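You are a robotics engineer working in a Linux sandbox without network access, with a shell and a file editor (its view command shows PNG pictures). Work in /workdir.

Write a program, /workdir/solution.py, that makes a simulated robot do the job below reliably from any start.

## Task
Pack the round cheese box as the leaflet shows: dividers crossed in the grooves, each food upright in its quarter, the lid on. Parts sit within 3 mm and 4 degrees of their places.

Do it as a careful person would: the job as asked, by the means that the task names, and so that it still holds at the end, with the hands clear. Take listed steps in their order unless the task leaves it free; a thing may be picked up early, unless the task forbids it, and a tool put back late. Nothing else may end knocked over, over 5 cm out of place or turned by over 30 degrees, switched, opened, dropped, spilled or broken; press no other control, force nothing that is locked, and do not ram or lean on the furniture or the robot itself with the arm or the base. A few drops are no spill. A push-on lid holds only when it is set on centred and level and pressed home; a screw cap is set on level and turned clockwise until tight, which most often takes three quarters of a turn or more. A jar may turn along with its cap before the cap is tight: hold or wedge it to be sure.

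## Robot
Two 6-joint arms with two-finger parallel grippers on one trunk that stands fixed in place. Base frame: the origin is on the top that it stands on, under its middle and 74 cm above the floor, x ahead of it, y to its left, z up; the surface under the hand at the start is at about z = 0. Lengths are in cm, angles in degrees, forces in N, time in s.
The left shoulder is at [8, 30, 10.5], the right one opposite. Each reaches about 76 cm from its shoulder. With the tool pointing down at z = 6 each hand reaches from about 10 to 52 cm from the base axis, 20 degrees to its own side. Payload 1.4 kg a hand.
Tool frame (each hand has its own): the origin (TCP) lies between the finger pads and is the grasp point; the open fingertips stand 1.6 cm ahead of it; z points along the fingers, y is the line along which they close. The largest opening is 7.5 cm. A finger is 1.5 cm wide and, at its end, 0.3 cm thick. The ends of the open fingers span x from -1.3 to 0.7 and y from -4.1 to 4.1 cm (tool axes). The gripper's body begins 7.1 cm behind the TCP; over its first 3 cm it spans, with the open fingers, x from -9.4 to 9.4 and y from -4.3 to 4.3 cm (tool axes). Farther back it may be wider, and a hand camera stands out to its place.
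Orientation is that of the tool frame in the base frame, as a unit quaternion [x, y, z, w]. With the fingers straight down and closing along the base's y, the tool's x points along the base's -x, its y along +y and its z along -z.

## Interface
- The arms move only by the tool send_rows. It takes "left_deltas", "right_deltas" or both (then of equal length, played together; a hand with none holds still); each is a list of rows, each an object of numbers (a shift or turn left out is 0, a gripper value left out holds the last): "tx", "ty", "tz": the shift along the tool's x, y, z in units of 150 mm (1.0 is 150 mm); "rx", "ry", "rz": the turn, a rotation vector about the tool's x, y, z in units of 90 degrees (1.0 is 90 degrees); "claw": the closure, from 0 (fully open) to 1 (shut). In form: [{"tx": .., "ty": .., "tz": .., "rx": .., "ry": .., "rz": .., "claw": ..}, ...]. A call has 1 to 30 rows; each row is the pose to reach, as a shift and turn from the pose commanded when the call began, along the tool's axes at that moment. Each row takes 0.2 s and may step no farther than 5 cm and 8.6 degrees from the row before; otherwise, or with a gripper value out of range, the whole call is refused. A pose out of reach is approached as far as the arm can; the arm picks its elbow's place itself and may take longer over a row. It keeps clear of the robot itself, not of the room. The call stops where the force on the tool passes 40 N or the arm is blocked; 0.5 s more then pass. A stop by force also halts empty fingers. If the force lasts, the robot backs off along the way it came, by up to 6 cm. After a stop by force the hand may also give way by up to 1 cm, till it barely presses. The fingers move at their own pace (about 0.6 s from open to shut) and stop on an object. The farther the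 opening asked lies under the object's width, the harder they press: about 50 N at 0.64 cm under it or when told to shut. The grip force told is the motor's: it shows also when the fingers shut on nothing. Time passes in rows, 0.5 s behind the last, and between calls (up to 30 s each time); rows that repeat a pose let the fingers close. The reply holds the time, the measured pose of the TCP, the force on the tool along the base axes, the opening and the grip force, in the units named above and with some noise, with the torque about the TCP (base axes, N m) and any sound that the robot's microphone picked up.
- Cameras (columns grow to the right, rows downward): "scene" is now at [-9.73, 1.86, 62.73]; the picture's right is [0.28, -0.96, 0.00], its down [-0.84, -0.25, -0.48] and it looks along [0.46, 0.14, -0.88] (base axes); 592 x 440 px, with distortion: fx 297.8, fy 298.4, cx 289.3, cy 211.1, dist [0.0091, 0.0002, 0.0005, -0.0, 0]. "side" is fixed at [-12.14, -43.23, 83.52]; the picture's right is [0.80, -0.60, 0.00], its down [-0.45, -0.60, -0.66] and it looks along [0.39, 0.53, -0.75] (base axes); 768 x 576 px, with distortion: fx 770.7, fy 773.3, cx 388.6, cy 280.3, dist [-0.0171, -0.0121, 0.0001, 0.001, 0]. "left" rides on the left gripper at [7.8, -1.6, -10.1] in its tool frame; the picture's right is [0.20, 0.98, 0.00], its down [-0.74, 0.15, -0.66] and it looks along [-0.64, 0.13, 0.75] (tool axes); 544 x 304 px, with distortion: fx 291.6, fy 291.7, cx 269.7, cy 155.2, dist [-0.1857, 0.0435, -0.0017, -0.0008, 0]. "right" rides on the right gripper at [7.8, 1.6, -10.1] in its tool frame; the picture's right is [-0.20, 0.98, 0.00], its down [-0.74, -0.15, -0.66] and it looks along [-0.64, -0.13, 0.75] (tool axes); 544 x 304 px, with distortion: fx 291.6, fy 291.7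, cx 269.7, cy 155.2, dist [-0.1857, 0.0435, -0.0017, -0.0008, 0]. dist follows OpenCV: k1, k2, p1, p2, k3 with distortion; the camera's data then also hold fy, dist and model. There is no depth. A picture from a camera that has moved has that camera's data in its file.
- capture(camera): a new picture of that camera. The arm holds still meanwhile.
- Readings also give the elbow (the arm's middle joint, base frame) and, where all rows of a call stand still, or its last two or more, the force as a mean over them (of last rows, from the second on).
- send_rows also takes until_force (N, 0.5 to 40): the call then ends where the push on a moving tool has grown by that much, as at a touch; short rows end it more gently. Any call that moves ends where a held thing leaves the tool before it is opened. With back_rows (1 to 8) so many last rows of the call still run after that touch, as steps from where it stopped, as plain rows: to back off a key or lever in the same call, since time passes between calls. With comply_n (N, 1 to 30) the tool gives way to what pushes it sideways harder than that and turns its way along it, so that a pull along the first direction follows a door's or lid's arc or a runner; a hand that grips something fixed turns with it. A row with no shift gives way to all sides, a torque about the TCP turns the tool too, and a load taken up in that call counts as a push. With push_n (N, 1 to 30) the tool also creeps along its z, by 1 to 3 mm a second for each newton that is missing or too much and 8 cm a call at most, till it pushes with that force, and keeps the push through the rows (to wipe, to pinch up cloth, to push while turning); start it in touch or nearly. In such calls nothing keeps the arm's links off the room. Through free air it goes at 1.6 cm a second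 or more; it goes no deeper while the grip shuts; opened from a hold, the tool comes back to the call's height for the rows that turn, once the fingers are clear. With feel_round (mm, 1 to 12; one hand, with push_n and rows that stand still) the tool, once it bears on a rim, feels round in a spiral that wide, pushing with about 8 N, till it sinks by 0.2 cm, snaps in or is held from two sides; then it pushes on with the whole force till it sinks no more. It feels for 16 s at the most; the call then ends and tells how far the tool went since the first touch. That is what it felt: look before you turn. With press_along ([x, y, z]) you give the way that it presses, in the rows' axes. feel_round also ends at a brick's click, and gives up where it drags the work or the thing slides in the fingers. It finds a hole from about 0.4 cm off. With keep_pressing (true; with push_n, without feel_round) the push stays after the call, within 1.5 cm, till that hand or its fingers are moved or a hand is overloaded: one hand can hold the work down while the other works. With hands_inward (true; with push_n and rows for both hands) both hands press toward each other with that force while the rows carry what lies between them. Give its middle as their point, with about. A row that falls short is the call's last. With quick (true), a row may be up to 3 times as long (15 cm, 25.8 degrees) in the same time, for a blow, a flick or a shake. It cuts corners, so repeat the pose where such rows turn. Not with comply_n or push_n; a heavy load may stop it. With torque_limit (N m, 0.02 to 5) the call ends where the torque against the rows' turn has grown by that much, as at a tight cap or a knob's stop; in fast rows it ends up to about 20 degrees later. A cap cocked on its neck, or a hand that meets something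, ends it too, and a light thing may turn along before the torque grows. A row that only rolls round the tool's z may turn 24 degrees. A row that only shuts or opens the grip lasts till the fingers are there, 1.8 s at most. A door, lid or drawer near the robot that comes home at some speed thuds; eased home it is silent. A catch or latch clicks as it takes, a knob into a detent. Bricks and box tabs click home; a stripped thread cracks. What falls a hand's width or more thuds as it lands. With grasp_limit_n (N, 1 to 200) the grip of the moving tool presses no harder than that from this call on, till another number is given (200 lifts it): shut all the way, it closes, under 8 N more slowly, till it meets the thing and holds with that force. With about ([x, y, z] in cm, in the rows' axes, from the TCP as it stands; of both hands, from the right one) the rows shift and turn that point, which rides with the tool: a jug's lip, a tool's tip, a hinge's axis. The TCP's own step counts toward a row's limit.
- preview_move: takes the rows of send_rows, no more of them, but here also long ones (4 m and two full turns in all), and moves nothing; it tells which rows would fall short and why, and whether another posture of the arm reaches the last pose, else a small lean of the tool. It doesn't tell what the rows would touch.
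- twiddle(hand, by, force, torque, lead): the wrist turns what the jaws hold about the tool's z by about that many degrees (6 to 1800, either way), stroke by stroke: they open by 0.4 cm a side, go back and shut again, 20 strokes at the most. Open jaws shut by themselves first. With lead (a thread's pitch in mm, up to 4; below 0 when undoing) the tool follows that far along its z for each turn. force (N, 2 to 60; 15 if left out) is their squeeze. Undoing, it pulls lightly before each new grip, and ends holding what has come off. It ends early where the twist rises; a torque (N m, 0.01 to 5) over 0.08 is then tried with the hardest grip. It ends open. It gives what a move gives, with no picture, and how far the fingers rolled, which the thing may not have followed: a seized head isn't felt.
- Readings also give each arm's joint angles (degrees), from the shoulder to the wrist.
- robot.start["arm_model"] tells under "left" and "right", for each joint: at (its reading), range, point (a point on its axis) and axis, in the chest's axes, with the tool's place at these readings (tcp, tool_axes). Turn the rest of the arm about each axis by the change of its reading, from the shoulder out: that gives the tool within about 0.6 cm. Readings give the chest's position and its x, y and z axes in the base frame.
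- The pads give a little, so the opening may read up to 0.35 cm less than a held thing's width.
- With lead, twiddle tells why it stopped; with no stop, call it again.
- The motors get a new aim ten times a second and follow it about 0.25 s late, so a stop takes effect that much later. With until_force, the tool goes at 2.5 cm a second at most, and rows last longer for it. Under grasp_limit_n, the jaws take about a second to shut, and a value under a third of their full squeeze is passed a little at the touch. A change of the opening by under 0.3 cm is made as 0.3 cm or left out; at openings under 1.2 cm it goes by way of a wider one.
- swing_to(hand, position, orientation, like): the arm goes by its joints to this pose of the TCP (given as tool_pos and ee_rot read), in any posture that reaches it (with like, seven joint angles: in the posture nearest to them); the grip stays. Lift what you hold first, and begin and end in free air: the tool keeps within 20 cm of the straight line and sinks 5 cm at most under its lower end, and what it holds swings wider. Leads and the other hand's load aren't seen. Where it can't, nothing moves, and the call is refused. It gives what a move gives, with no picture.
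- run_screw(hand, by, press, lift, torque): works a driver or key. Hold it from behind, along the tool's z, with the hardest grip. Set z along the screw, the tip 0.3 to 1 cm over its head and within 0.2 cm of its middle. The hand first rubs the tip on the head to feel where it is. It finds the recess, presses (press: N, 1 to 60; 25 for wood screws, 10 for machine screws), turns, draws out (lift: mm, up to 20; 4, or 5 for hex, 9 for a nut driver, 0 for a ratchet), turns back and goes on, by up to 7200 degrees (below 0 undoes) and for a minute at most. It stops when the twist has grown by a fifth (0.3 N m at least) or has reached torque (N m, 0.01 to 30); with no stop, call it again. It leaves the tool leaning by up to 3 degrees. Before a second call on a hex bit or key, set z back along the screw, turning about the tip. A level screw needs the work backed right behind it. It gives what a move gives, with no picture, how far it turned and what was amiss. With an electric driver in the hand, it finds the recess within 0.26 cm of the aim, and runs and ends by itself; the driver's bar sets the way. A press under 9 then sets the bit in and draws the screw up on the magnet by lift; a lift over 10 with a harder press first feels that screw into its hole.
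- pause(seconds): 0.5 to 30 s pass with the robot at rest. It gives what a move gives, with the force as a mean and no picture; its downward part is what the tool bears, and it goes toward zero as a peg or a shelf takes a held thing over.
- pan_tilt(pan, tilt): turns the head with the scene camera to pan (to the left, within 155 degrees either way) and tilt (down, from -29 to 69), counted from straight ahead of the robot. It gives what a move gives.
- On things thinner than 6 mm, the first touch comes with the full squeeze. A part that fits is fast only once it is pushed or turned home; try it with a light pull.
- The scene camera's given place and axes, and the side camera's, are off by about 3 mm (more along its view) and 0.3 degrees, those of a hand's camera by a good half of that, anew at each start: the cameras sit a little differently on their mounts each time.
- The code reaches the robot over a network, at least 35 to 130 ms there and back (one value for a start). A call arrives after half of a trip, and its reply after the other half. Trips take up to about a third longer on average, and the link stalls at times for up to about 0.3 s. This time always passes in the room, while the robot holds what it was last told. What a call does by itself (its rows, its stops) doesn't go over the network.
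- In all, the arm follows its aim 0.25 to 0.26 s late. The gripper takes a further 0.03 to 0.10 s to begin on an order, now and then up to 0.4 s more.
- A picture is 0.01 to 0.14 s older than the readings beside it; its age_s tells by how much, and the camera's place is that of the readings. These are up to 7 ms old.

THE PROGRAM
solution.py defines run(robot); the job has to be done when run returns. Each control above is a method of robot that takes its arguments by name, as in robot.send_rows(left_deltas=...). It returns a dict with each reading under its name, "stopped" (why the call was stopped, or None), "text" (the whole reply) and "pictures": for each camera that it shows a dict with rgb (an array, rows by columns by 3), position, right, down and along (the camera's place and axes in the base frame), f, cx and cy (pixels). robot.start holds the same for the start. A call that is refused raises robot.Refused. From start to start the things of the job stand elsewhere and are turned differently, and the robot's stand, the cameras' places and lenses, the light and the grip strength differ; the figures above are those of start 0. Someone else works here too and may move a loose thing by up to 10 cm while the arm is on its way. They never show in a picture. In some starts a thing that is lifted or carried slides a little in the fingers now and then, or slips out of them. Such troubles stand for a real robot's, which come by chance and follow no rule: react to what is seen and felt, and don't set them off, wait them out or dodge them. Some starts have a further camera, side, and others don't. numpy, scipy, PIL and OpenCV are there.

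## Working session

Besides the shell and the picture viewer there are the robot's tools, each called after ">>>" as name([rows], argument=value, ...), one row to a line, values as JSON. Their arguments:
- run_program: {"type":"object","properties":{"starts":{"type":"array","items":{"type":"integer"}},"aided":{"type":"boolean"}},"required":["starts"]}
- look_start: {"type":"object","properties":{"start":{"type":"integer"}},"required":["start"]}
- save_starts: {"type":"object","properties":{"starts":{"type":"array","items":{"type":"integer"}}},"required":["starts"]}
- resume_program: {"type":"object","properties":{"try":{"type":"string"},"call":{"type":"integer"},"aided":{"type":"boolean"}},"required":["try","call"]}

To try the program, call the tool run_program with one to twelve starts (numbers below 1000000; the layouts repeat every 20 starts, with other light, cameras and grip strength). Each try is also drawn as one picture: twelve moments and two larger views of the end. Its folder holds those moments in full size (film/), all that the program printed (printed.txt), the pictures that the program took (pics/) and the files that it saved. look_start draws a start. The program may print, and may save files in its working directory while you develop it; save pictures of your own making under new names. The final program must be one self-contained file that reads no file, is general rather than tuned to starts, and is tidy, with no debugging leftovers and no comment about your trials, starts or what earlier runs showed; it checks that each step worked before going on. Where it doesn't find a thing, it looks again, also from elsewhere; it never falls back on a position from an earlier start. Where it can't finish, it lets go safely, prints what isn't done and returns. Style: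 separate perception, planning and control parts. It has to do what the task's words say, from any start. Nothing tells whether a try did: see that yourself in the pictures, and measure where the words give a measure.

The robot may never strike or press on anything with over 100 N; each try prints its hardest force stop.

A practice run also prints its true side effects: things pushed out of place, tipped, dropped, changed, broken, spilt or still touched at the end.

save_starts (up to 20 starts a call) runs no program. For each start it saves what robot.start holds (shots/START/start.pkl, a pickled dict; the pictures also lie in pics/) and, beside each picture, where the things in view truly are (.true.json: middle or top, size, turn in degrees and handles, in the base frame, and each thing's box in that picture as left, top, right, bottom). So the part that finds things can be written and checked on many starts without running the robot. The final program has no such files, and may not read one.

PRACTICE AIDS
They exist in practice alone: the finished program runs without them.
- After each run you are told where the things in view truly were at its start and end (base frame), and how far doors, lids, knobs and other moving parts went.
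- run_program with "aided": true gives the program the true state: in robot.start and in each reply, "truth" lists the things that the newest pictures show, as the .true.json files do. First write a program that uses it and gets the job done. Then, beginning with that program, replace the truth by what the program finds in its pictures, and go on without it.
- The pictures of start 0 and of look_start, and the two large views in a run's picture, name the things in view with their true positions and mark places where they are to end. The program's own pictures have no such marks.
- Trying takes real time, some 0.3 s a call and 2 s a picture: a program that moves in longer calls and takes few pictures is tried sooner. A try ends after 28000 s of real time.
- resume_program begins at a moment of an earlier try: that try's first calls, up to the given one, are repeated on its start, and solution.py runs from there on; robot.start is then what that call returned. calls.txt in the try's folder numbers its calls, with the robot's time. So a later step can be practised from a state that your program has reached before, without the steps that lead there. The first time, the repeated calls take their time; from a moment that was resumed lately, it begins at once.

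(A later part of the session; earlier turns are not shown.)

```bash
cd /workdir; cat src/p3_planning.py src/p4_control.py
```

```text
# ======================================================================================
# Planning
# ======================================================================================

CARRY_HEIGHT = Box.height + 1.4  # of the lowest point of a hand or of what it carries
JOINT_MARGIN = 4

Grasp = namedtuple("Grasp", "hand grip turn score")


def other_hand(hand):
    return HANDS[hand == HANDS[0]]


def mast_distance(points):
    """The head's mast stands at the origin and leans back."""
    return np.minimum(drum_distance(points, 7.0, 0, 11),
                      drum_distance(points + np.multiply.outer(points[..., 2], 0.1 * X), 4.0, 0, 70))


def blend(count):
    """Fractions of a move, easing in and out; the largest step is about 1.5 / count."""
    s = np.arange(1, count + 1) / count
    return s * s * (3 - 2 * s)


def straight(start, end, step):
    """Poses along a straight line, no more than step apart."""
    move = untwist(invert(start) @ end)
    count = int(1.5 * max(np.linalg.norm(move[:3]) / step, np.linalg.norm(move[3:]) / 4)) + 1
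    return start @ twist(np.outer(blend(count), move))


class Planner:
    """Chooses poses and routes for the hands, from the belief."""

    def __init__(self, belief):
        self.belief, self.linkages = belief, belief.linkages
        self.random = np.random.default_rng(0)
        self.variety = 0.0  # how freely it departs from the best choice, which may have failed before

    def rest_pose(self, hand):
        """Out of the other arm's way and of the head's view, without swinging out to the right."""
        yaw, reach, height, pitch = (108, 40, 15, 20) if hand == "left" else (0, 24, 30, 50)
        return tool_pose(self.linkages[hand].base + reach * level(yaw) + height * Z, yaw, pitch)

    def distance(self, points, ignore=()):
        """From the points to the nearest thing that no hand holds."""
        belief = self.belief
        nearest = np.minimum(points[..., 2], mast_distance(points))
        for thing in belief.things():
            if thing not in ignore and belief.carrier[thing] not in HANDS:
                nearest = np.minimum(nearest, thing.distance(apply(invert(belief.place(thing)), points)))
        return nearest

    def arm_gap(self, hand, T, other_pose):
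        centres, radii = self.linkages[hand].balls(T, MAX_OPENING)
        others, other_radii = self.linkages[other_hand(hand)].balls(other_pose, MAX_OPENING)
        mine, theirs = [np.r_[0:len(r):9, np.flatnonzero(r)] for r in (radii, other_radii)]
        return ball_gap(centres[..., mine, :], radii[mine], others[theirs], other_radii[theirs])

    def clearance(self, hand, T, opening, ignore=()):
        """The least gap from the arm to the things."""
        centres, radii = self.linkages[hand].balls(T, opening)
        moving = np.arange(len(radii)) != np.argmax(radii)
        return (self.distance(centres[..., moving, :], ignore) - radii[moving]).min(-1)

    def freedom(self, hand, T):
        """Positive where the arm can take the true pose T; 1 or more where it can with ease."""
        linkage, reading = self.linkages[hand], self.belief.reading_for(hand, T, rounds=1)
        return np.minimum((linkage.slack(reading) - JOINT_MARGIN) / 12, linkage.self_gap(reading) / 2)

    def opening(self, hand, T, part):
        """How wide to open round the part at the tool pose T, sharing the room with its surroundings."""
        plays = np.linspace(*part.play, 8)
        room = [min(play / 2, self.clearance(hand, T, part.width + play, [part]) + 0.05) for play in plays]
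        return part.width + plays[np.argmax(room)]

    def rate(self, hand, part, places, grips):
        """How well the hand can grip or release the part at its places; -inf where it can't."""
        T = places @ grips
        lifted = raised(T, CARRY_HEIGHT - places[..., 2, 3].min())
        freedom = np.minimum(self.freedom(hand, T), self.freedom(hand, lifted))
        score, able = np.full(freedom.shape, -np.inf), freedom > 0
        if able.any():
            T = T[able]
            gap = self.clearance(hand, T, part.width + part.play[0], [part])
            apart = self.arm_gap(hand, T, self.rest_pose(other_hand(hand)))
            angles = self.linkages[hand].solve(T)[0]
            rating = (2 * np.minimum(gap / 0.5, 1) + 0.5 * np.minimum(gap, 1.5) + np.minimum(freedom[able], 1)
                      - np.abs(angles[:, 5]) / 300 - np.abs(angles[:, 4]) / 100
                      + self.variety * self.random.random(len(T)))
            score[able] = np.where((gap > -0.1) & (apart > 2.5), rating, -np.inf)
        return score

    def grasp(self, part, start, goal):
        """The best way to take the part from the start to the goal with one grip, or None."""
        (grips, merits), turns, options = part.grips(), part.turns(), []
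        for hand in HANDS:
            pick, place = (self.rate(hand, part, T @ turns, grips[:, None]) for T in (start, goal))
            scores = merits + pick.max(1) + place.max(1)
            k = scores.argmax()
            if np.isfinite(scores[k]):
                options.append(Grasp(hand, grips[k], turns[pick[k].argmax()], scores[k]))
        return max(options, default=None, key=lambda grasp: grasp.score)

    def turn_for(self, part, goal):
        """The best of its equal turns in which to bring the held part to the goal, or None."""
        hand, turns = self.belief.carrier[part], part.turns()
        scores = self.rate(hand, part, goal @ turns, self.belief.relative(hand, part))
        return turns[scores.argmax()] if np.isfinite(scores.max()) else None

    def relay(self, part, goal, spots):
        """One of the spots to which a hand can bring the part, for another grip to take it on to the goal."""
        here = self.belief.place(part)
        ring = spots[:, None] + 2 * Z + np.vstack([spokes(12) * (part.radius + 1), spokes(6) * part.radius / 2])
        spots = spots[self.distance(ring, [part]).min(1) > 1.5]
        reach = np.max([np.linalg.norm(spots - self.linkages[hand].base, axis=1) for hand in HANDS], 0)
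        for spot in spots[np.argsort(reach)][:40:5]:
            between = pose(about(Z, heading(here[:, 0])), spot)
            held = self.belief.carrier[part] in HANDS
            first = self.turn_for(part, between) if held else self.grasp(part, here, between)
            if first is not None and (goal is None or self.grasp(part, between, goal)):
                return between
        raise Setback(f"the {part.name} can't be brought to its place")

    def viewpoint(self, hand, target, distance, yaw=None, pitch=25, keep_off=()):
        """A tool pose whose camera sees the target beside the fingers, as near to the wish as may be.

        keep_off are poses of the other hand that have to stay clear. None if there is no such pose.
        """
        linkage = self.linkages[hand]
        yaw = heading(target - linkage.base) if yaw is None else yaw
        yaws, pitches, distances = grid(yaw + np.arange(-100.0, 101, 10), pitch + np.arange(-15.0, 21, 5),
                                        distance * np.array([0.9, 1, 1.12, 1.25, 1.4]))
        T = tool_pose((0, 0, 0), yaws, pitches)
        camera = T @ linkage.mount
        T[:, :3, 3] = target - camera[:, :3, 3] - distances[:, None] * (camera[:, :3, :3] @ unit(Z - 0.24 * Y))
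        cost = (np.abs(yaws - yaw) / 40 + np.abs(pitches - pitch) / 20 + 4 * np.abs(distances / distance - 1)
                + self.variety * self.random.random(len(T)))
        able = (self.freedom(hand, T) > 0.4) & (T[:, 2, 3] > CARRY_HEIGHT + 1.6)
        T, cost = T[able], cost[able]
        links, sizes = linkage.links(T)
        share = np.linspace(0.1, 1, 7)
        sight = (T @ linkage.mount)[:, None, :3, 3] * (1 - share[:, None]) + np.outer(share, target)
        able = ((self.clearance(hand, T, MAX_OPENING) > 1.5)
                & (ball_gap(sight, share * distance / 4, links[:, Linkage.UPPER_ARM], sizes[Linkage.UPPER_ARM]) > 0))
        for other_pose in keep_off or [self.belief.tool(other_hand(hand))]:
            able &= self.arm_gap(hand, T, other_pose) > 3.5
        return T[able][cost[able].argmin()] if able.any() else None

    def route(self, hand, end, step):
        """Poses from the hand's place to the end, sweeping round the arm's base, over or past the things."""
        belief, linkage = self.belief, self.linkages[hand]

        def polar(T):
            out, (yaw, pitch, roll) = T[:3, 3] - linkage.base, tool_angles(T)
            return np.array([heading(out), np.hypot(*out[:2]), out[2], wrap(yaw - heading(out)), pitch, roll])

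        def poses(c):
            p = linkage.base + level(c[:, 0]) * c[:, 1:2] + np.outer(c[:, 2], Z)
            return tool_pose(p, c[:, 0] + c[:, 3], c[:, 4], c[:, 5])

        a, b, load = polar(belief.tool(hand)), polar(end), belief.load(hand)
        best = None
        for out, up, lean in ((0, 0, 0), (0, 4, 0), (-7, 0, 0), (7, 0, 0), (-7, 5, 0), (7, 5, 0), (0, 9, 15),
                              (-14, 5, 10), (12, 9, 15)):
            def path(s, detour=np.array([0, out, up, 0, 0 if load else lean, 0])):
                return poses(a + np.outer(s, b - a) + np.outer(np.sin(np.pi * s), detour))

            T = path(np.linspace(0, 1, 31))
            margins = [self.clearance(hand, T, belief.opening[hand]) - 1.2,
                       self.arm_gap(hand, T, belief.tool(other_hand(hand))) - 3,
                       3 * (self.freedom(hand, T) - 0.25)]
            if load:
                margins.append(self.distance(apply(T @ belief.relative(load, hand), load.outline())).min(-1) - 1)
            short = sum(min(0, m.min() - min(0, m[0], m[-1])) for m in margins)
            if best is None or short > best[0] + 0.1:
                best = short, path, T
            if short > -0.1:
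                break
        short, path, T = best
        if short < -1.2:
            raise Setback(f"there is no clear route for the {hand} hand")
        moves = untwist(invert(T[:-1]) @ T[1:])
        pace = max(np.linalg.norm(moves[:, :3], axis=1).max() / step, np.linalg.norm(moves[:, 3:], axis=1).max() / 7)
        return path(blend(int(1.5 * 30 * pace) + 2))


# ======================================================================================
# Control
# ======================================================================================

class Arm:
    """Moves one hand to true poses, by way of the belief's calibration."""

    def __init__(self, robot, belief, planner, hand):
        self.robot, self.belief, self.planner, self.hand = robot, belief, planner, hand
        self.linkage = belief.linkages[hand]
        self.aim = belief.reading[hand]  # the pose last commanded

    @property
    def pose(self):
        return self.belief.tool(self.hand)

    @property
    def opening(self):
        return self.belief.opening[self.hand]

    def joints(self, T=None):
        return self.linkage.solve(self.belief.reading[self.hand] if T is None else T)[0]

    def send(self, aims, opening=None, **options):
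        """Command up to 30 poses. True if the call ran to its end, False if it stopped at a touch."""
        rows = [dict(zip(("tx", "ty", "tz", "rx", "ry", "rz"), move.tolist()))
                for move in untwist(invert(self.aim) @ aims) / (15, 15, 15, 90, 90, 90)]
        if opening is not None:
            rows[0]["claw"] = float(np.clip(1 - opening / MAX_OPENING, 0, 1))
        try:
            reply = self.robot.send_rows(**{self.hand + "_deltas": rows}, **options)
        except self.robot.Refused as refusal:
            raise Setback(f"a move of the {self.hand} hand was refused: {refusal}") from None
        for hand in HANDS:
            self.belief.note_reading(hand, read_tool(reply, hand))
            self.belief.opening[hand] = reply[hand + "_grip_width"]
        reading, stopped = self.belief.reading[self.hand], reply["stopped"]
        if stopped and "as much as was asked" in stopped:
            along = unit(aims[-1, :3, 3] - self.aim[:3, 3])
            self.aim = pose(p=along * (dot(reading[:3, 3] - self.aim[:3, 3], along) + 0.3)) @ self.aim
            return False
        if stopped or "out of reach" in reply["text"]:
            self.aim = reading
            raise Setback(f"the {self.hand} hand was stopped: {stopped or 'out of reach'}")
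        self.aim = aims[-1]
        return True

    @staticmethod
    def drag(turns):
        """By how much friction keeps the joints behind their command after these turns."""
        return 0.25 * np.tanh(turns / 0.4)

    def aim_for(self, target):
        reading = self.belief.reading_for(self.hand, target)
        return self.linkage.turned(reading, self.drag(self.joints(reading) - self.joints()))

    def follow(self, aims, **options):
        """Move through free air; what the arm then trails beyond its friction is made up for from now on."""
        before = self.joints()
        for part in np.array_split(np.concatenate([aims, aims[-1:]]), len(aims) // 30 + 1):
            self.send(part, **options)
        lag = self.joints(self.aim) - self.joints() - self.drag(self.joints() - before)
        self.aim = self.linkage.turned(self.aim, -0.3 * np.clip(lag, -2, 2))

    def travel(self, target, **options):
        """Go a long way, round whatever is in between."""
        route = self.planner.route(self.hand, target, 2.6 if self.belief.load(self.hand) else 3.8)
        first, last = invert(self.pose) @ self.aim, invert(target) @ self.aim_for(target)
        self.follow(route @ first @ twist(np.outer(blend(len(route)), untwist(invert(first) @ last))), **options)

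    def slide(self, target, step=1.5, **options):
        """Go in a straight line."""
        self.follow(straight(self.aim, self.aim_for(target), step), **options)

    def settle(self, target, tolerance):
        """Work the arm against its friction until it is at the target; height matters less."""
        for _ in range(7):
            shift, turn = self.pose[:3, 3] - target[:3, 3], untwist(invert(self.pose) @ target)[3:]
            if np.linalg.norm(shift * (1, 1, 0.4)) < tolerance and np.linalg.norm(turn) < 8 * tolerance:
                break
            self.slide(target, 1.0)

    def push(self, target, force):
        """Go straight towards the target until something resists with this force, or one that can be felt."""
        self.send(straight(self.aim, self.aim_for(target), 0.5)[:30], until_force=max(force, 16))

    def rise(self, z):
        """Go straight up to this height of the tool."""
        if self.pose[2, 3] < z - 0.3:
            self.slide(raised(self.pose, z - self.pose[2, 3]))

    def open(self, opening):
        self.send(np.array([self.aim] * 2), opening)

    def close(self, force):
        self.send(np.array([self.aim] * 7), 0, grasp_limit_n=force)
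        for _ in range(3):
            before = self.opening
            self.send(self.aim[None])
            if abs(self.opening - before) < 0.06:
                break

    def holds(self, part):
        return max(part.width - 0.6, 0.15) < self.opening < part.width + 0.3
```

```bash
cd /workdir; cat src/p5_job.py; cat dev/harness.py dev/build.py dev/ed.py
```

```text
# ======================================================================================
# The job
# ======================================================================================

GRIPPED = np.array([0.06, 0.3, 0.04, 1.5, 0.4, 1.5])  # how far the fingers move a part as they close
SET_DOWN = np.array([0.1, 0.1, 0.12, 1, 1, 0.5])      # and as they open
FREE = np.inf
ATTEMPTS = 14


class Job:
    def __init__(self, robot):
        self.belief = Belief(robot.start, {hand: Linkage(robot.start, hand) for hand in HANDS})
        self.vision, self.planner = Vision(robot, self.belief), Planner(self.belief)
        self.arms = {hand: Arm(robot, self.belief, self.planner, hand) for hand in HANDS}
        self.box, self.leaflet, self.parts = Box(), Leaflet(), leaflet_steps()
        self.dividers, self.foods, self.lid = self.parts[:2], self.parts[2:-1], self.parts[-1]
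        self.calibrated = set()

    # ---- looking

    def look(self, camera, *subjects):
        """Take a picture and update all that it shows; tells for each subject whether it was seen."""
        belief, view, seen = self.belief, self.vision.capture(camera), {}
        others = [thing for thing in belief.things()
                  if thing not in (*subjects, self.leaflet) and belief.carrier[thing] not in HANDS]
        for thing in sorted([*others, *subjects], key=lambda thing: thing is not self.box):
            doubt = (SLIPPED if belief.carrier[thing] in HANDS else NUDGED) * (thing in subjects)
            seen[thing] = self.vision.observe(view, thing, doubt)
            if seen[thing] is False and thing in subjects:
                seen[thing] = self.vision.observe(view, thing, 3 * doubt) or False
        return [seen[thing] for thing in subjects]

    def expect(self, camera, *subjects):
        for thing, seen in zip(subjects, self.look(camera, *subjects)):
            if seen is False and self.belief.carrier[thing] not in HANDS:
                self.belief.forget(thing)
                raise Setback(f"the {thing.name} is not where it was expected")

    def middle(self, thing):
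        return self.belief.place(thing)[:3, 3] + Z * thing.height / 2

    def face(self, hand, target, distance, turn=0, pitch=25):
        """Bring an empty hand's camera to bear on the target; False if that can't be done."""
        yaw = heading(target - self.belief.linkages[hand].base) + turn
        viewpoint = None if self.belief.load(hand) else self.planner.viewpoint(hand, target, distance, yaw, pitch)
        if viewpoint is not None:
            self.arms[hand].travel(viewpoint, opening=MAX_OPENING)
        return viewpoint is not None

    def rest(self, hand):
        arm, target = self.arms[hand], self.planner.rest_pose(hand)
        if np.linalg.norm(arm.pose[:3, 3] - target[:3, 3]) > 4:
            arm.travel(target)

    def vantages(self):
        """Pictures of the table: from the head, then from the hands as they go over it."""
        for hand in HANDS:
            self.rest(hand)
        yield self.vision.overview()
        for hand, bearings in (("left", (60, 20, -20, -55)), ("right", (15, 45))):
            for bearing in bearings:
                if self.face(hand, self.belief.linkages[hand].base + 30 * level(bearing), 32):
                    yield self.vision.capture(hand)
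                    yield self.vision.capture("scene")
            self.rest(hand)

    def missing(self):
        return [thing for thing in (self.box, self.leaflet, *self.parts)
                if thing in self.belief.lost or thing not in self.belief.carrier]

    def survey(self):
        """Check that the loose things are where they were, and search for those that are not."""
        belief, vision = self.belief, self.vision
        for count, view in enumerate(self.vantages()):
            for thing in belief.things():
                if belief.carrier[thing] is None and vision.observe(view, thing) is False and count == 0:
                    belief.forget(thing)
            sought = self.missing()
            if self.box in sought:
                self.box.grooves_known = False
                self.calibrated.clear()
            for thing in sought:
                vision.discover(view, thing)
            if set(self.dividers) & set(sought) and all(self.stands_loose(part) for part in self.dividers):
                vision.tell_dividers_apart(view, *self.dividers)
            if not self.missing():
                return
        raise Setback("not to be seen: " + ", ".join(thing.name for thing in self.missing()))

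    def stands_loose(self, part):
        return part in self.belief.things() and self.belief.carrier[part] is None

    def calibrate(self, hand):
        """Let the hand look at the box from a few sides, which tells the errors of its readings."""
        self.rest(other_hand(hand))
        for turn, pitch, distance in ((0, 22, 27), (40, 15, 23), (-40, 25, 24)):
            if self.face(hand, self.middle(self.box), distance, turn, pitch):
                self.expect(hand, self.box)
                if not self.box.grooves_known:
                    self.vision.find_grooves(self.vision.capture(hand), self.box)
        if not self.box.grooves_known:
            raise Setback("the grooves of the box are not to be seen")
        self.calibrated.add(hand)

    def inspect(self):
        """Look at the foods in the box from several sides."""
        hand = min(HANDS, key=lambda hand: np.linalg.norm(self.middle(self.box) - self.belief.linkages[hand].base))
        self.rest(other_hand(hand))
        unseen = set(self.foods)
        for turn in (70, 0, -70):
            if self.face(hand, self.middle(self.box) + Z, 21, turn, 5):
                box_seen, *seen = self.look(hand, self.box, *self.foods)
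                if box_seen is False:
                    raise Setback("the box is not where it was expected")
                unseen -= {food for food, sight in zip(self.foods, seen) if sight}
        for food in unseen:
            self.belief.forget(food)
        if unseen:
            raise Setback("not in its quarter: " + ", ".join(food.name for food in unseen))

    def misfit(self, part):
        """How far the part is from its seat: sideways, in height and in degrees."""
        T = invert(part.seat) @ self.belief.relative(part, self.box)
        turn = abs(wrap(heading(T[:, 0]), part.symmetry)) if part.symmetry else 0
        return np.array([np.hypot(*T[:2, 3]), T[2, 3], np.hypot(tilt_of(T), turn)])

    def fits(self, part, allowance=1.0):
        return (self.misfit(part) < allowance * np.array(part.tolerance)).all()

    def is_packed(self, part):
        return part in self.belief.things() and self.belief.carrier[part] is self.box

    # ---- moving a part

    def pick(self, part, grasp):
        belief, arm, hand = self.belief, self.arms[grasp.hand], grasp.hand
        belief.hand_over(part, belief.carrier[part], turn=grasp.turn)
        tips = apply(grasp.grip, FINGER[:1, :1] * Z)[0, 2]

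        def target(height=0.0):
            return raised(belief.place(part) @ grasp.grip, height)

        self.rest(other_hand(hand))
        arm.travel(target(CARRY_HEIGHT + 0.5 - belief.place(part)[2, 3] - tips), opening=MAX_OPENING)
        self.expect(hand, part)
        opening, above = self.planner.opening(hand, target(), part), part.height - tips + 0.9
        arm.slide(target(above), opening=opening)
        self.expect(hand, part)
        arm.settle(target(above), (opening - part.width) / 8)
        arm.slide(target(), 0.8)
        arm.settle(target(), 0.13)
        arm.close(part.squeeze)
        if not arm.holds(part):
            arm.open(opening)
            belief.forget(part)
            raise Setback(f"the fingers did not get hold of the {part.name}")
        belief.hand_over(part, hand, GRIPPED)
        held = untwist(grasp.grip @ belief.relative(part, hand)) * (1, 0, 1, 0, 1, 0)
        belief.constrain(part, hand, invert(grasp.grip) @ twist(held), [FREE, 0.02, FREE, 0.25, FREE, 0.25])
        self.lift(hand)
        self.check_hold(part)

    def lift(self, hand):
        """Rise until the hand and its load are above the things."""
        arm, load = self.arms[hand], self.belief.load(hand)
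        lowest = apply(self.belief.place(load), load.outline())[:, 2].min() if load else arm.pose[2, 3] - 1.8
        arm.rise(arm.pose[2, 3] + CARRY_HEIGHT - lowest)

    def check_hold(self, part, *also):
        """Make sure that the part is still held, and see how it sits in the fingers."""
        hand = self.belief.carrier[part]
        if not self.arms[hand].holds(part):
            raise Setback(f"the {part.name} slipped out")
        self.expect(hand, *also, part)

    def tool_over(self, part, goal, height=0.0):
        """The tool pose that brings the held part to this height over the goal."""
        return raised(goal @ self.belief.relative(self.belief.carrier[part], part), height)

    def let_go(self, part, carrier):
        """Release the part, which comes to stand upright."""
        belief, arm = self.belief, self.arms[self.belief.carrier[part]]
        opening = self.planner.opening(arm.hand, arm.pose, part)
        belief.hand_over(part, carrier, SET_DOWN)
        T = belief.relative(part, carrier)
        if part in self.dividers and carrier:
            seat = part.seat @ pose(about(Z, 180 * round((heading(T[:, 0]) - part.yaw) / 180)))
            belief.constrain(part, carrier, seat, [0.07, 0.04, 0.05, 0.3, 0.2, 0.3])
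        elif part is not self.lid:
            upright = pose(about(Z, heading(T[:, 0])), (*T[:2, 3], Box.floor if carrier else TRAY_FLOOR))
            belief.constrain(part, carrier, upright, [FREE, FREE, 0.02, 0.15, 0.15, FREE])
        arm.open(opening)
        self.lift(arm.hand)

    def set_aside(self, part, spot):
        """Stand the held part on a free spot of a tray."""
        arm, goal = self.arms[self.belief.carrier[part]], spot @ self.turn_for(part, spot)
        arm.travel(self.tool_over(part, goal, CARRY_HEIGHT - goal[2, 3]))
        self.check_hold(part)
        arm.slide(self.tool_over(part, goal), 0.8)
        arm.settle(self.tool_over(part, goal), 0.15)
        self.let_go(part, None)

    def turn_for(self, part, goal):
        turn = self.planner.turn_for(part, goal)
        if turn is None:
            raise Setback(f"the hand can't bring the {part.name} to its place")
        return turn

    def seat(self, part):
        return self.belief.place(self.box) @ part.seat

    def place_food(self, food, turn):
        arm, high = self.arms[self.belief.carrier[food]], CARRY_HEIGHT - Box.floor

        def target(height=0.0):
            return self.tool_over(food, self.seat(food) @ turn, height)

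        arm.travel(target(high))
        self.check_hold(food, self.box)
        arm.slide(target(Box.height - 0.2))
        arm.settle(target(Box.height - 0.2), 0.15)
        self.check_hold(food, self.box)
        arm.slide(target(0.5), 1.0)
        self.look(arm.hand, self.box)
        arm.settle(target(), 0.06)
        self.let_go(food, self.box)
        self.look(arm.hand, self.box, food)

    def place_fitting(self, part, turn):
        """Push a divider into its grooves, or the lid onto the box."""
        arm, entry = self.arms[self.belief.carrier[part]], part.entry - part.seat[2, 3]

        def target(height):
            return self.tool_over(part, self.seat(part) @ turn, height)

        arm.travel(target(CARRY_HEIGHT - part.seat[2, 3]))
        self.check_hold(part, self.box)
        self.expect("scene", self.box)
        for force in part.pushes:
            arm.slide(target(entry + 0.5))
            self.check_hold(part, self.box)
            self.look("scene", self.box, part)
            arm.settle(target(entry + 0.5), 0.07)
            if part in self.dividers:
                arm.slide(target(entry - 1), 0.5)
                self.check_hold(part, self.box)
                if self.misfit(part)[1] > entry - 0.5 or self.misfit(part)[2] > 2.5:
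                    continue
            arm.push(target(-force / 6), force)
            self.look(arm.hand, self.box, part)
            if self.fits(part):
                self.let_go(part, self.box)
                self.box.filled = {divider.yaw for divider in self.dividers if self.is_packed(divider)}
                self.expect(arm.hand, self.box, part)
                return
        raise Setback(f"the {part.name} did not go home")

    def pack(self, part):
        """Bring the part to its seat, by way of a spot on a tray if one grip won't do."""
        belief, planner = self.belief, self.planner
        for _ in range(2):
            spot = None
            if belief.carrier[part] not in HANDS:
                grasp = planner.grasp(part, belief.place(part), self.seat(part))
                if grasp is None:
                    spot = planner.relay(part, self.seat(part), self.vision.bare_spots(part))
                    grasp = planner.grasp(part, belief.place(part), spot)
                self.pick(part, grasp)
            self.rest(other_hand(belief.carrier[part]))
            turn = planner.turn_for(part, self.seat(part))
            if turn is not None:
                (self.place_food if part in self.foods else self.place_fitting)(part, turn)
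                return
            self.set_aside(part, planner.relay(part, self.seat(part), self.vision.bare_spots(part))
                           if spot is None else spot)
        raise Setback(f"the {part.name} can't be brought to its place")

    # ---- the whole job

    def withdraw(self):
        """Take both hands up from whatever they were doing, and note what they have lost."""
        for hand, arm in self.arms.items():
            load = self.belief.load(hand)
            if load and not arm.holds(load):
                self.belief.forget(load)
            self.lift(hand)

    def work(self):
        """Do whatever is still to be done."""
        self.withdraw()
        self.survey()
        for hand in reversed(HANDS):
            if hand not in self.calibrated and not self.belief.load(hand):
                self.calibrate(hand)
        for part in self.dividers + self.foods:
            if not self.is_packed(part):
                self.pack(part)
                self.planner.variety = 0
        if self.stands_loose(self.lid):
            for allowance in (0.7, 0.8, 1.0):
                self.inspect()
                astray = [food for food in self.foods if not self.fits(food, allowance)]
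                if not astray:
                    break
                for food in astray:
                    self.pack(food)
        if not (self.is_packed(self.lid) and self.fits(self.lid)):
            self.pack(self.lid)
        for hand in HANDS:
            self.rest(hand)
        self.expect("scene", self.lid)

    def give_up(self):
        """Lower whatever is held until it touches, let go of it, and tell what is left undone."""
        undone = [part.name for part in self.parts if not (self.is_packed(part) and self.fits(part, 1.2))]
        print("Not done:", ", ".join(undone) or "the last check")
        for hand, arm in self.arms.items():
            load = self.belief.load(hand)
            if load:
                with suppress(Setback):
                    self.set_aside(load, self.planner.relay(load, None, self.vision.bare_spots(load)))
            if self.belief.load(hand):
                with suppress(Setback):
                    arm.push(raised(arm.pose, -self.belief.place(load)[2, 3]), 6)
                    self.let_go(load, None)
            with suppress(Setback):
                self.lift(hand)
                self.rest(hand)

    def run(self):
        for arm in self.arms.values():
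            yaw = tool_angles(arm.pose)[0]
            arm.slide(tool_pose(arm.pose[:3, 3] - 14 * level(yaw) + 2 * Z, yaw, 10), 3)
        for _ in range(ATTEMPTS):
            try:
                self.work()
                return
            except Setback as setback:
                print(f"Setback: {setback}")
                self.planner.variety += 0.3
        self.give_up()


def run(robot):
    Job(robot).run()
# ---------------- dev harness (not part of the final program)
import pickle, time, traceback, functools
TN={'box':'round cheese box','divider with its notch up':'notched divider A','divider with its notch down':'notched divider B','cheddar':'waxed cheddar truckle','crackers':'cracker stack','goat cheese':'herb goat cheese','jar':'fig chutney jar','lid':'round box lid','leaflet':'picnic cheese box leaflet'}
def _sn(t): return {'divider with its notch up':'A','divider with its notch down':'B','goat cheese':'goat'}.get(t.name,t.name)
def _v(a,d=2): return '['+' '.join('%.*f'%(d,x) for x in a)+']'
def _T(T):
    return _v(T[:3,3])+'y%.1f p%.1f r%.1f'%tool_angles(T)
class _Dev:
    f=None;log=[];job=None;npic=0;im=None;truth={};depth=0;t=0;ncall=0
def _L(*a):
    print(' '*_Dev.depth+' '.join(map(str,a)),file=_Dev.f,flush=True)
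class _Robot:
    def __init__(s,r):
        s.r=r;s.start=r.start;s.Refused=r.Refused;_Dev.log.append(('start',{},r.start));s.note(r.start)
    def note(s,o):
        _Dev.t=o.get('time',_Dev.t)
        if o.get('truth'):
            for x in o['truth']['things'] if isinstance(o['truth'],dict) else o['truth']:
                n=x['name']
                if n=='notched divider': n+=' A' if x['tilt']<90 else ' B'
                _Dev.truth[n]=x
    def __getattr__(s,n):
        f=getattr(s.r,n)
        def g(**k):
            _Dev.ncall+=1
            try: o=f(**k)
            except s.Refused as e:
                _L('REFUSED',n,e);raise
            _Dev.log.append((n,k,o));s.note(o)
            if n=='send_rows':
                h='left' if 'left_deltas' in k else 'right';rows=k[h+'_deltas']
                extra=[l for l in o['text'].split('\n') if any(w in l for w in ('sound','heard','reach','short','thud','click'))]
                _L('#%d t%.0f'%(_Dev.ncall,o['time']),h[0],len(rows),'rows',{a:b for a,b in k.items() if 'deltas' not in a} or '',rows[0].get('claw',''),'rd',_T(read_tool(o,h)),'F',_v(o[h+'_wrist_force'],0),'w',o[h+'_grip_width'],o[h+'_finger_force'],o['stopped'] or '',extra or '')
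            return o
        return g
def _flush():
    if _Dev.im is not None: cv2.imwrite('v%03d.jpg'%_Dev.npic,_Dev.im,[1,92]);_Dev.im=None
def _wrap(cls,name,after=None):
    f=getattr(cls,name)
    @functools.wraps(f)
    def g(s,*a,**k):
        _L('>',name,*[_sn(x) if isinstance(x,Thing) else x if isinstance(x,(str,float,int)) else _T(x) if getattr(x,'shape',0)==(4,4) else '%s %s'%(x.hand,_T(x.grip)) if isinstance(x,Grasp) else '' for x in a])
        _Dev.depth+=1
        try: r=f(s,*a,**k)
        except Setback as e:
            if not hasattr(e,'told'): e.told=1;_L('SETBACK',e)
            raise
        finally: _Dev.depth-=1
        if after: after(s,r,*a)
        return r
    setattr(cls,name,g)
_view=Vision.view
def _view2(s,c,p):
    _flush();_Dev.npic+=1;v=_view(s,c,p);im=p['rgb'][...,::-1].copy();im[v.free==0]=im[v.free==0]//4*3
    _Dev.im=cv2.resize(im,None,fx=1.5,fy=1.5,interpolation=cv2.INTER_CUBIC);_L('PIC',_Dev.npic,c,'#%d'%_Dev.ncall);return v
Vision.view=_view2
_run=Search.run
def _run2(s,r):
    _Dev.fit=(s,_run(s,r));return _Dev.fit[1]
Search.run=_run2
def _true(t):
    x=_Dev.truth.get(TN[t.name])
    return x and (np.array(x['centre']),x['yaw'],x['tilt'])
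def _rel(t):
    j=_Dev.job;B=j.belief
    if j.box not in B.carrier or t is j.leaflet or t not in B.carrier: return ''
    T=B.relative(t,j.box) if t is not j.box else B.place(t);c=apply(T,Z[None]*t.height/2)[0];s='est %s tilt%.1f'%(_v(c),tilt_of(T))+(' yaw%.1f'%heading(T[:,0]) if t.symmetry or t is j.box else '')
    a,b=_true(t),_true(j.box)
    if a and b:
        if t is j.box: s+=' TRUE %s yaw%s'%(_v(a[0],1),a[1])
        else: s+=' err %s tilt%s'%(_v(c-(a[0]-b[0]*(1,1,0))@B.place(j.box)[:3,:3]),a[2])
    return s
_obs=Vision.observe
def _obs2(s,view,thing,doubt=np.zeros(6)):
    _Dev.fit=(None,None);r=_obs(s,view,thing,doubt);se,f=_Dev.fit
    if f is not None:
        e=se.model(f.pose)[0];q=view.project(f.pose,e[:,:3]);q=q[view.shows(q)]
        for a in q: cv2.circle(_Dev.im,tuple(np.round((a+.5)*1.5-.5).astype(int)),0 if r else 1,(0,255,0) if r else (0,0,255),-1)
        off=untwist(invert(se.expected)@f.pose)
        if doubt.any() or not r: _L('  obs',_sn(thing),'ok' if r else 'FAIL','n%d q%.2f c%.2f'%(f.edges_seen,f.edges_found,f.colour),'off',_v(off[:3]),_v(off[3:],1),_rel(thing))
    elif doubt.any(): _L('  obs',_sn(thing),'out of view')
    return r
Vision.observe=_obs2
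for _n in ('travel','slide','open','close','push'): _wrap(Arm,_n)
_wrap(Arm,'settle',lambda s,r,T,*a:_L('  settled',_v(s.pose[:3,3]-T[:3,3]),_v(untwist(invert(T)@s.pose)[3:],1)))
for _n in [n for n in vars(Job) if callable(getattr(Job,n)) and n not in ('__init__','look','expect','middle','tool_over','goal','misfit','run','is_packed','rest','face','missing','stands_loose','fits','seat','turn_for','vantages','check_hold','lift')]:
    _wrap(Job,_n,(lambda s,r,p,*a:(_L('PACKED',_sn(p),_v(s.misfit(p)),_rel(p)),_Dev.sum.append('%s %.2f/%.2f/%.1f'%(_sn(p)[:2],*s.misfit(p))))) if _n=='pack' else None)
def run(robot):
    _Dev.f=open('dev.txt','w');_Dev.log=[];_Dev.sum=[];_Dev.joint=[];_Dev.npic=_Dev.ncall=_Dev.depth=0;_Dev.truth={};t0=time.process_time()
    try:
        _Dev.job=Job(_Robot(robot));_Dev.job.run()
    except Exception:
        _L(traceback.format_exc());print(traceback.format_exc()[-120:])
    finally:
        _flush();B=_Dev.job.belief
        for k in B.slots:
            if isinstance(k,tuple): _L(k,_v(B.value(k,None)))
        print(' '.join(_Dev.sum),'t%.0f cpu%.0f pics%d calls%d'%(_Dev.t,time.process_time()-t0,_Dev.npic,_Dev.ncall))
        pickle.dump(_Dev.log,open('log.pkl','wb'))
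import glob,sys
src=''.join(open(f).read() for f in sorted(glob.glob('/workdir/src/p*.py'))).rstrip()+'\n'
open('/workdir/dev/sol.py','w').write(src)
if len(sys.argv)>1:
    if sys.argv[1]!='final':
        for f in sys.argv[1:]: src+='\n\n'+open(f'/workdir/dev/{f}.py').read()
    open('/workdir/solution.py','w').write(src)
class F:
    def __init__(s,n):
        import glob
        s.p=glob.glob(f'/workdir/src/p{n}*.py')[0] if isinstance(n,int) else n;s.s=open(s.p).read()
    def rep(s,a,b):
        assert s.s.count(a)==1,(a,s.s.count(a));s.s=s.s.replace(a,b);s.save();return s
    def between(s,a,b,new):
        assert s.s.count(a)==1,(a,s.s.count(a))
        i=s.s.index(a);j=s.s.index(b,i+1) if b else len(s.s);s.s=s.s[:i]+new+s.s[j:];s.save();return s
    def save(s): open(s.p,'w').write(s.s)
```

```bash
cd /workdir/dev; for f in t4.py t5.py x6.py replay.py common.py pf.py show.sh mv.py; do echo "--- $f"; cat $f; done; ls ../runs | tail -30
```

```text
--- t4.py
from sol import *
import sol,common,time,sys
from dbg import *
np.set_printoptions(precision=1,suppress=True,linewidth=200)
for s in range(20):
    st,th=common.load(s)
    B=Belief(st,{h:Linkage(st,h) for h in HANDS});V=Vision(None,B)
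    box=Box();parts=leaflet_steps();things=[box,Leaflet()]+parts
    t0=time.time();v=V.view('scene',st['pictures']['scene']);V.trays,V.bare=find_trays(v,invert(B.camera("scene")))
    ok=[V.discover(v,t) or t in B.things() for t in things]
    V.tell_dividers_apart(v,*parts[:2]);line=''
    for t,o in zip(things,ok):
        if not o: line+=' MISSING '+t.name;continue
        T=B.place(t);e=T[:2,3]-th[TN[t.name]]['centre'][:2]
        if t.name=='leaflet': line+=' leaf%s'%e
        elif np.linalg.norm(e)>.9 or abs(T[2,3]-th[TN[t.name]]['foot_top_z'][0])>.1: line+=' BAD %s %s z%.1f'%(t.name,e,T[2,3])
    print(s,'%.1fs'%(time.time()-t0),len(V.trays),'%.2f %.2f'%tuple(V.notch_height(v,d) for d in parts[:2]),line)
--- t5.py
from sol import *
import sol,common,time,sys
from dbg import *
np.set_printoptions(precision=1,suppress=True,linewidth=200)
for s in range(20):
    st,th=common.load(s)
    B=Belief(st,{h:Linkage(st,h) for h in HANDS});P=Planner(B)
    box=Box();parts=leaflet_steps();leaf=Leaflet()
    for t in [box,leaf]+parts:
        x=th[TN[t.name]];T=pose(about(Z,x['yaw']),x['centre'][:2]+[x['foot_top_z'][0]])
        if t is leaf: T=T@pose(p=-9.3*Y)
        B.put(t,T,[.1]*6)
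    line='';t0=time.time()
    for p in parts:
        goal=B.place(box)@p.seat;g=P.grasp(p,B.place(p),goal)
        if g is None: line+=' | %s NONE'%p.name[:4]
        else:
            pk=B.place(p)@g.turn@g.grip;B.put(p,B.tool(g.hand)@invert(g.grip),[.1]*6);B.hand_over(p,g.hand)
            pl=goal@P.turn_for(p,goal)@g.grip;tip=apply(g.grip,Z[None]*1.6)[0];o=P.opening(g.hand,pl,p)
            line+=' |%s d%.1f %d p%d c%.2f+%.1f f%.1f'%(g.hand[0].upper(),p.height-tip[2],tool_angles(pl)[0],round(tool_angles(pl)[1]),P.clearance(g.hand,pl,o,[p]),o-p.width,P.freedom(g.hand,pl))
        B.put(p,goal,[.1]*6);B.hand_over(p,box)
    print(s,'|'.join(line.split('|')[3:7]))
print(time.time()-t0,[P.freedom(h,P.rest_pose(h)) for h in HANDS])
--- x6.py
def _drop_all(self):
    B=self.belief;rnd=np.random.default_rng(int(abs(B.reading['left'][0,3])*1000))
    for arm in self.arms.values():
        yaw = tool_angles(arm.pose)[0]
        arm.slide(tool_pose(arm.pose[:3, 3] - 14 * level(yaw) + 2 * Z, yaw, 10), 3)
    self.survey()
    for h in reversed(HANDS): self.calibrate(h)
    for part in [self.parts[k] for k in (1,0,5,4,3,2)]:
        try:
            g=self.planner.grasp(part,B.place(part),self.seat(part));self.pick(part,g);arm=self.arms[g.hand]
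            d=rnd.choice([0,0,12]) if part in self.dividers else rnd.choice([0,25,35])
            if d: arm.slide(arm.pose@pose(about(Y if part in self.foods else Z,-d)))
            c0=self.middle(part)
            B.forget(part)
            try: arm.open(part.width+.5)
            except Setback: pass
            self.rest(g.hand);self.vision.overview()
            ts=[x for x in _Dev.log[-1][2]['truth'] if x['name']==TN[part.name].replace(' A','').replace(' B','')]
            x=min(ts,key=lambda x:np.linalg.norm(np.array(x['centre'])[:2]-c0[:2]) if x['tilt'] not in (0,180) or len(ts)==1 else 99)
            print(_sn(part),d,x['centre'],x['yaw'],x['tilt'])
            for turn in (30,-30):
                if self.face(g.hand,np.array(x['centre']),22 if part in self.dividers else 17,turn,15): self.vision.capture(g.hand)
        except Setback as e: print(_sn(part),str(e)[:40]);self.withdraw()
Job.run=_drop_all
--- replay.py
"replay(run, upto, hook): re-run the run's own solution on its log; returns (module namespace, job)"
import pickle,os,numpy as np
class Stop(BaseException): pass
def replay(run,upto,hook=None,src=None):
    log=pickle.load(open(f'/workdir/runs/{run}/log.pkl','rb'))
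    ns={};code=open(src or f'/workdir/runs/{run}/solution.py').read().split('# ---------------- dev harness')[0];exec(code,ns)
    class R:
        start=log[0][2];i=0
        class Refused(Exception): pass
        def __getattr__(s,n):
            def g(**k):
                if hook: hook(R.i,ns,job,log)
                if R.i>=upto or R.i+1>=len(log): raise Stop
                R.i+=1;assert log[R.i][0]==n,(R.i,n,log[R.i][0]);return log[R.i][2]
            return g
    job=ns['Job'](R())
    try: job.run()
    except Stop: pass
    return ns,job,log
--- common.py
import json,pickle,numpy as np,cv2
def load(s):
    d=pickle.load(open(f'/workdir/shots/{s}/start.pkl','rb'))
    th={}
    for c in d['pictures']:
        for x in json.load(open(f'/workdir/shots/{s}/pics/000_{c}.true.json'))['things']:
            n=x['name']
            if n=='notched divider': n+=' A' if x['tilt']<90 else ' B'
            th[n]=x
    return d,th
def proj(p,P):
    P=np.asarray(P,float)
    R=np.array([p['right'],p['down'],p['along']])
    q=(P-np.array(p['position']))@R.T
    x=q[...,0]/q[...,2];y=q[...,1]/q[...,2]
    k1,k2,p1,p2,k3=p['dist']
    r2=x*x+y*y;k=1+k1*r2+k2*r2*r2+k3*r2**3
    xd=x*k+2*p1*x*y+p2*(r2+2*x*x);yd=y*k+p1*(r2+2*y*y)+2*p2*x*y
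    return np.stack([xd*p['f']+p['cx'],yd*p['fy']+p['cy']],-1)
def warp(p,O,U,V,w,h):
    g=np.array(O)+np.arange(w)[None,:,None]*np.array(U)+np.arange(h)[:,None,None]*np.array(V)
    uv=proj(p,g).astype(np.float32)
    return cv2.remap(p['rgb'],uv[...,0],uv[...,1],cv2.INTER_CUBIC)
def logpics(run):
    "list of (picture dict, camera name, last reading dict, truth)"
    l=pickle.load(open(f'/workdir/runs/{run}/log.pkl','rb'));out=[];last=l[0][2]
    for n,k,o in l[1:]:
        if 'time' in o: last=o
        if n=='capture':
            for c,p in o['pictures'].items(): out.append((p,c,last,o.get('truth')))
    return l[0][2],out
def grid(im,x0,y0,k,step=1):
    im=np.ascontiguousarray(im)
    for x in range(int(np.ceil(x0)),int(x0+im.shape[1]*k)+1,step):
        c=int(round((x-x0)/k));o=im.copy();cv2.line(o,(c,0),(c,im.shape[0]),(0,255,255),1);im=cv2.addWeighted(o,.6 if x==0 else .25,im,.4 if x==0 else .75,0);cv2.putText(im,str(x),(c+2,12),0,.4,(0,255,0),1)
    for y in range(int(np.ceil(y0)),int(y0+im.shape[0]*k)+1,step):
        c=int(round((y-y0)/k));o=im.copy();cv2.line(o,(0,c),(im.shape[1],c),(0,255,255),1);im=cv2.addWeighted(o,.6 if y==0 else .25,im,.4 if y==0 else .75,0);cv2.putText(im,str(y),(2,c-2),0,.4,(0,255,0),1)
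    return im
--- pf.py
import re,sys,glob,numpy as np
def nums(s): return np.array([float(x) for x in re.findall(r'-?\d+\.?\d*',s)])
rows=[]
for f in sorted(sum([glob.glob('/workdir/runs/%s*/dev.txt'%a) for a in sys.argv[1:]],[])):
    L=open(f).read().split('\n');cur=None
    for l in L:
        if 'TRUE' in l: byaw=float(re.search(r' yaw(-?\d+\.\d) TRUE',l).group(1))
        if '> place_food' in l: cur=dict(n=l.split()[2],run=f.split('/')[3][9:],st=[])
        if cur is None: continue
        if '> settle' in l: v=nums(l);cur['yaw'],cur['pitch']=v[3]-byaw,v[4];cur['k']=0
        if ' rows ' in l and 'k' in cur and 'done' not in cur: cur['k']+=1;cur['h']=l.split()[2]
        if 'settled' in l: cur['st']=nums(l)[:3]
        if '> let_go' in l: cur['done']=1
        if 'obs '+cur['n'] in l and 'done' not in cur and 'err' in l: cur['pre']=nums(l.split('err')[1])[:3]
        if 'PACKED' in l:
            e=nums(l.split('est')[1])[:2];er=nums(l.split('err')[1])[:2] if 'err' in l else np.zeros(2);d=e-er-np.sign(e)*3.25
            a=np.radians(cur['yaw']);R=np.array([[np.cos(a),np.sin(a)],[-np.sin(a),np.cos(a)]]);b=np.radians(cur['yaw']+byaw);Rb=np.array([[np.cos(b),np.sin(b)],[-np.sin(b),np.cos(b)]])
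            rows.append((cur['n'],cur['run'],cur['h'],round(cur['yaw']),round(cur['pitch']),cur['k'],np.round(np.r_[Rb@cur['st'][:2],cur['st'][2]],2),np.round(R@cur.get('pre',np.zeros(3))[:2],2),np.round(R@(e-np.sign(e)*3.25),2),np.round(R@d,2)));cur=None
for r in sorted(rows,key=lambda r:(r[0],r[2])): print(r[0][:4],*r[1:6],'settled',r[6],'inhand err',r[7],'est',r[8],'true',r[9])
--- show.sh
#!/bin/bash
# show.sh run from-pattern [lines]
grep -v "^(" /workdir/runs/$1/dev.txt | grep -v "> slide\|> open\|> travel\|> close\|^  File\|^    [a-z_ ].*self\.\|~~" | awk "/$2/{p=1} p" | cut -c1-185 | head -${3:-100}
--- mv.py
import sys
from mont import mont
run=sys.argv[1];ids=[]
for a in sys.argv[4:]:
    ids+=list(range(int(a.split('-')[0]),int(a.split('-')[-1])+1))
mont(['/workdir/runs/%s/v%03d.jpg'%(run,i) for i in ids],int(sys.argv[2]),'/workdir/dev/m0.png',float(sys.argv[3]),ids)
002_start0
003_start11
004_start1
004_start14
004_start3
005_start3
006_start12
007_start12
008_start12
009_start12
010_start12
011_start21
011_start25
011_start32
012_start40
012_start42
012_start43
012_start44
012_start46
012_start47
012_start48
012_start49
012_start50
012_start51
012_start53
012_start54
013_start40
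013_start43
013_start47
013_start53
```

```bash
cd /workdir; diff src_v2/p2_perception.py src/p2_perception.py | grep '^<' | head -120
```

```text
< def scan_table(view, world, thing, count=5):
<     """The likeliest upright poses of the thing anywhere on the table; world is seen from the camera."""
<     x, y = grid(np.arange(6, 58, 0.6), np.arange(-42, 72, 0.6))
<     spots = np.c_[x, y, 0 * x + TRAY_FLOOR / 2]
<     yaws = {0: [0.0], 180: np.arange(-84.0, 90, 6), 360: np.arange(-44.0, 45, 4)}[thing.symmetry]
<     model_eye = np.array([0, -35.0, eye[2]])
<     edges, patches = thinned(thing.edges(model_eye), 80), thing.patches(model_eye)
<     for yaw in yaws:
<         T = pose(about(Z, heading(spots - eye) - 90 + yaw), spots)
<         colour = mean_seen(*colour_match(view, world @ T, patches), unseen=0.1)
<         keep = np.argsort(-colour)[:3000 // len(yaws)]
<         shortlist.append((T[keep], colour[keep]))
<     T, colour = map(np.concatenate, zip(*shortlist))
<     T = T[np.argsort(-colour - edge_score(view, world @ T, edges, 1.6))]
<     found = []
<         T = T[np.linalg.norm(T[:, :2, 3] - T[0, :2, 3], axis=1) > 2.5]
< NUDGED = np.array([0.5, 0.5, 0, 0, 0, 2])   # how far a standing thing may have been pushed
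< SLIPPED = np.array([0.3, 0, 0.6, 0, 5, 0])  # how far a held thing may have slid in the fingers
<         self.carrier, self.anchor, self.lost = {}, {}, set()
<         self.loosen(thing, sigma)
<     def constrain(self, thing, to, measured, sigma):
<         """Take in that the thing has this pose relative to a carrier; sigma may be infinite."""
<         self.fuse(lambda x: self.relative(thing, to, x), measured, np.diag(np.array(sigma, float) ** -2))
<         spread = J @ belief.cov @ J.T + self.noise(view, thing, expected) + np.diag(np.square(doubt))
<         if surprise(search.spread - np.diag(np.square(doubt))) > surprise(search.spread) + 10:
<             belief.loosen(thing, doubt)
<         return True
<     def stand(self, thing, T):
<         """Believe that the thing stands upright about at T, on a tray or on the table."""
<         spot = float(T[0, 3]), float(T[1, 3])
<         if thing.symmetry:
<             yaw = heading(T[:, 0])
<         else:
<             yaw = heading(self.belief.place(thing)[:, 0]) if thing in self.belief.carrier else -90
<         self.belief.put(thing, pose(about(Z, yaw), (*spot, z)),
<                         [0.6, 0.6, z_sigma, 0.1, 0.1, 3 if thing.symmetry else 0.01])
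<     def discover(self, view, thing):
<         """Look for a missing thing where it was, then all over the table where no known thing stands."""
<         belief = self.belief
<         if thing in belief.carrier and self.observe(view, thing, NUDGED):
<             belief.lost.discard(thing)
<             return
<         taken = [(other, invert(belief.place(other))) for other in belief.things()]
<         for T in scan_table(view, invert(belief.camera(view.camera)), thing):
<             middle = T[None, :3, 3] + 0.5 * thing.height * Z
<             if all(other.distance(apply(frame, middle))[0] > 1.2 for other, frame in taken):
<                 with belief.supposing():
<                     self.stand(thing, T)
<                     fit = self.search(view, thing).run(self.random)
<                 if is_sound(fit):
<                     options.append((fit_merit(fit), belief.camera(view.camera) @ fit.pose))
<             self.stand(thing, max(options, key=lambda option: option[0])[1])
<             if not self.observe(view, thing):
<                 belief.forget(thing)
```

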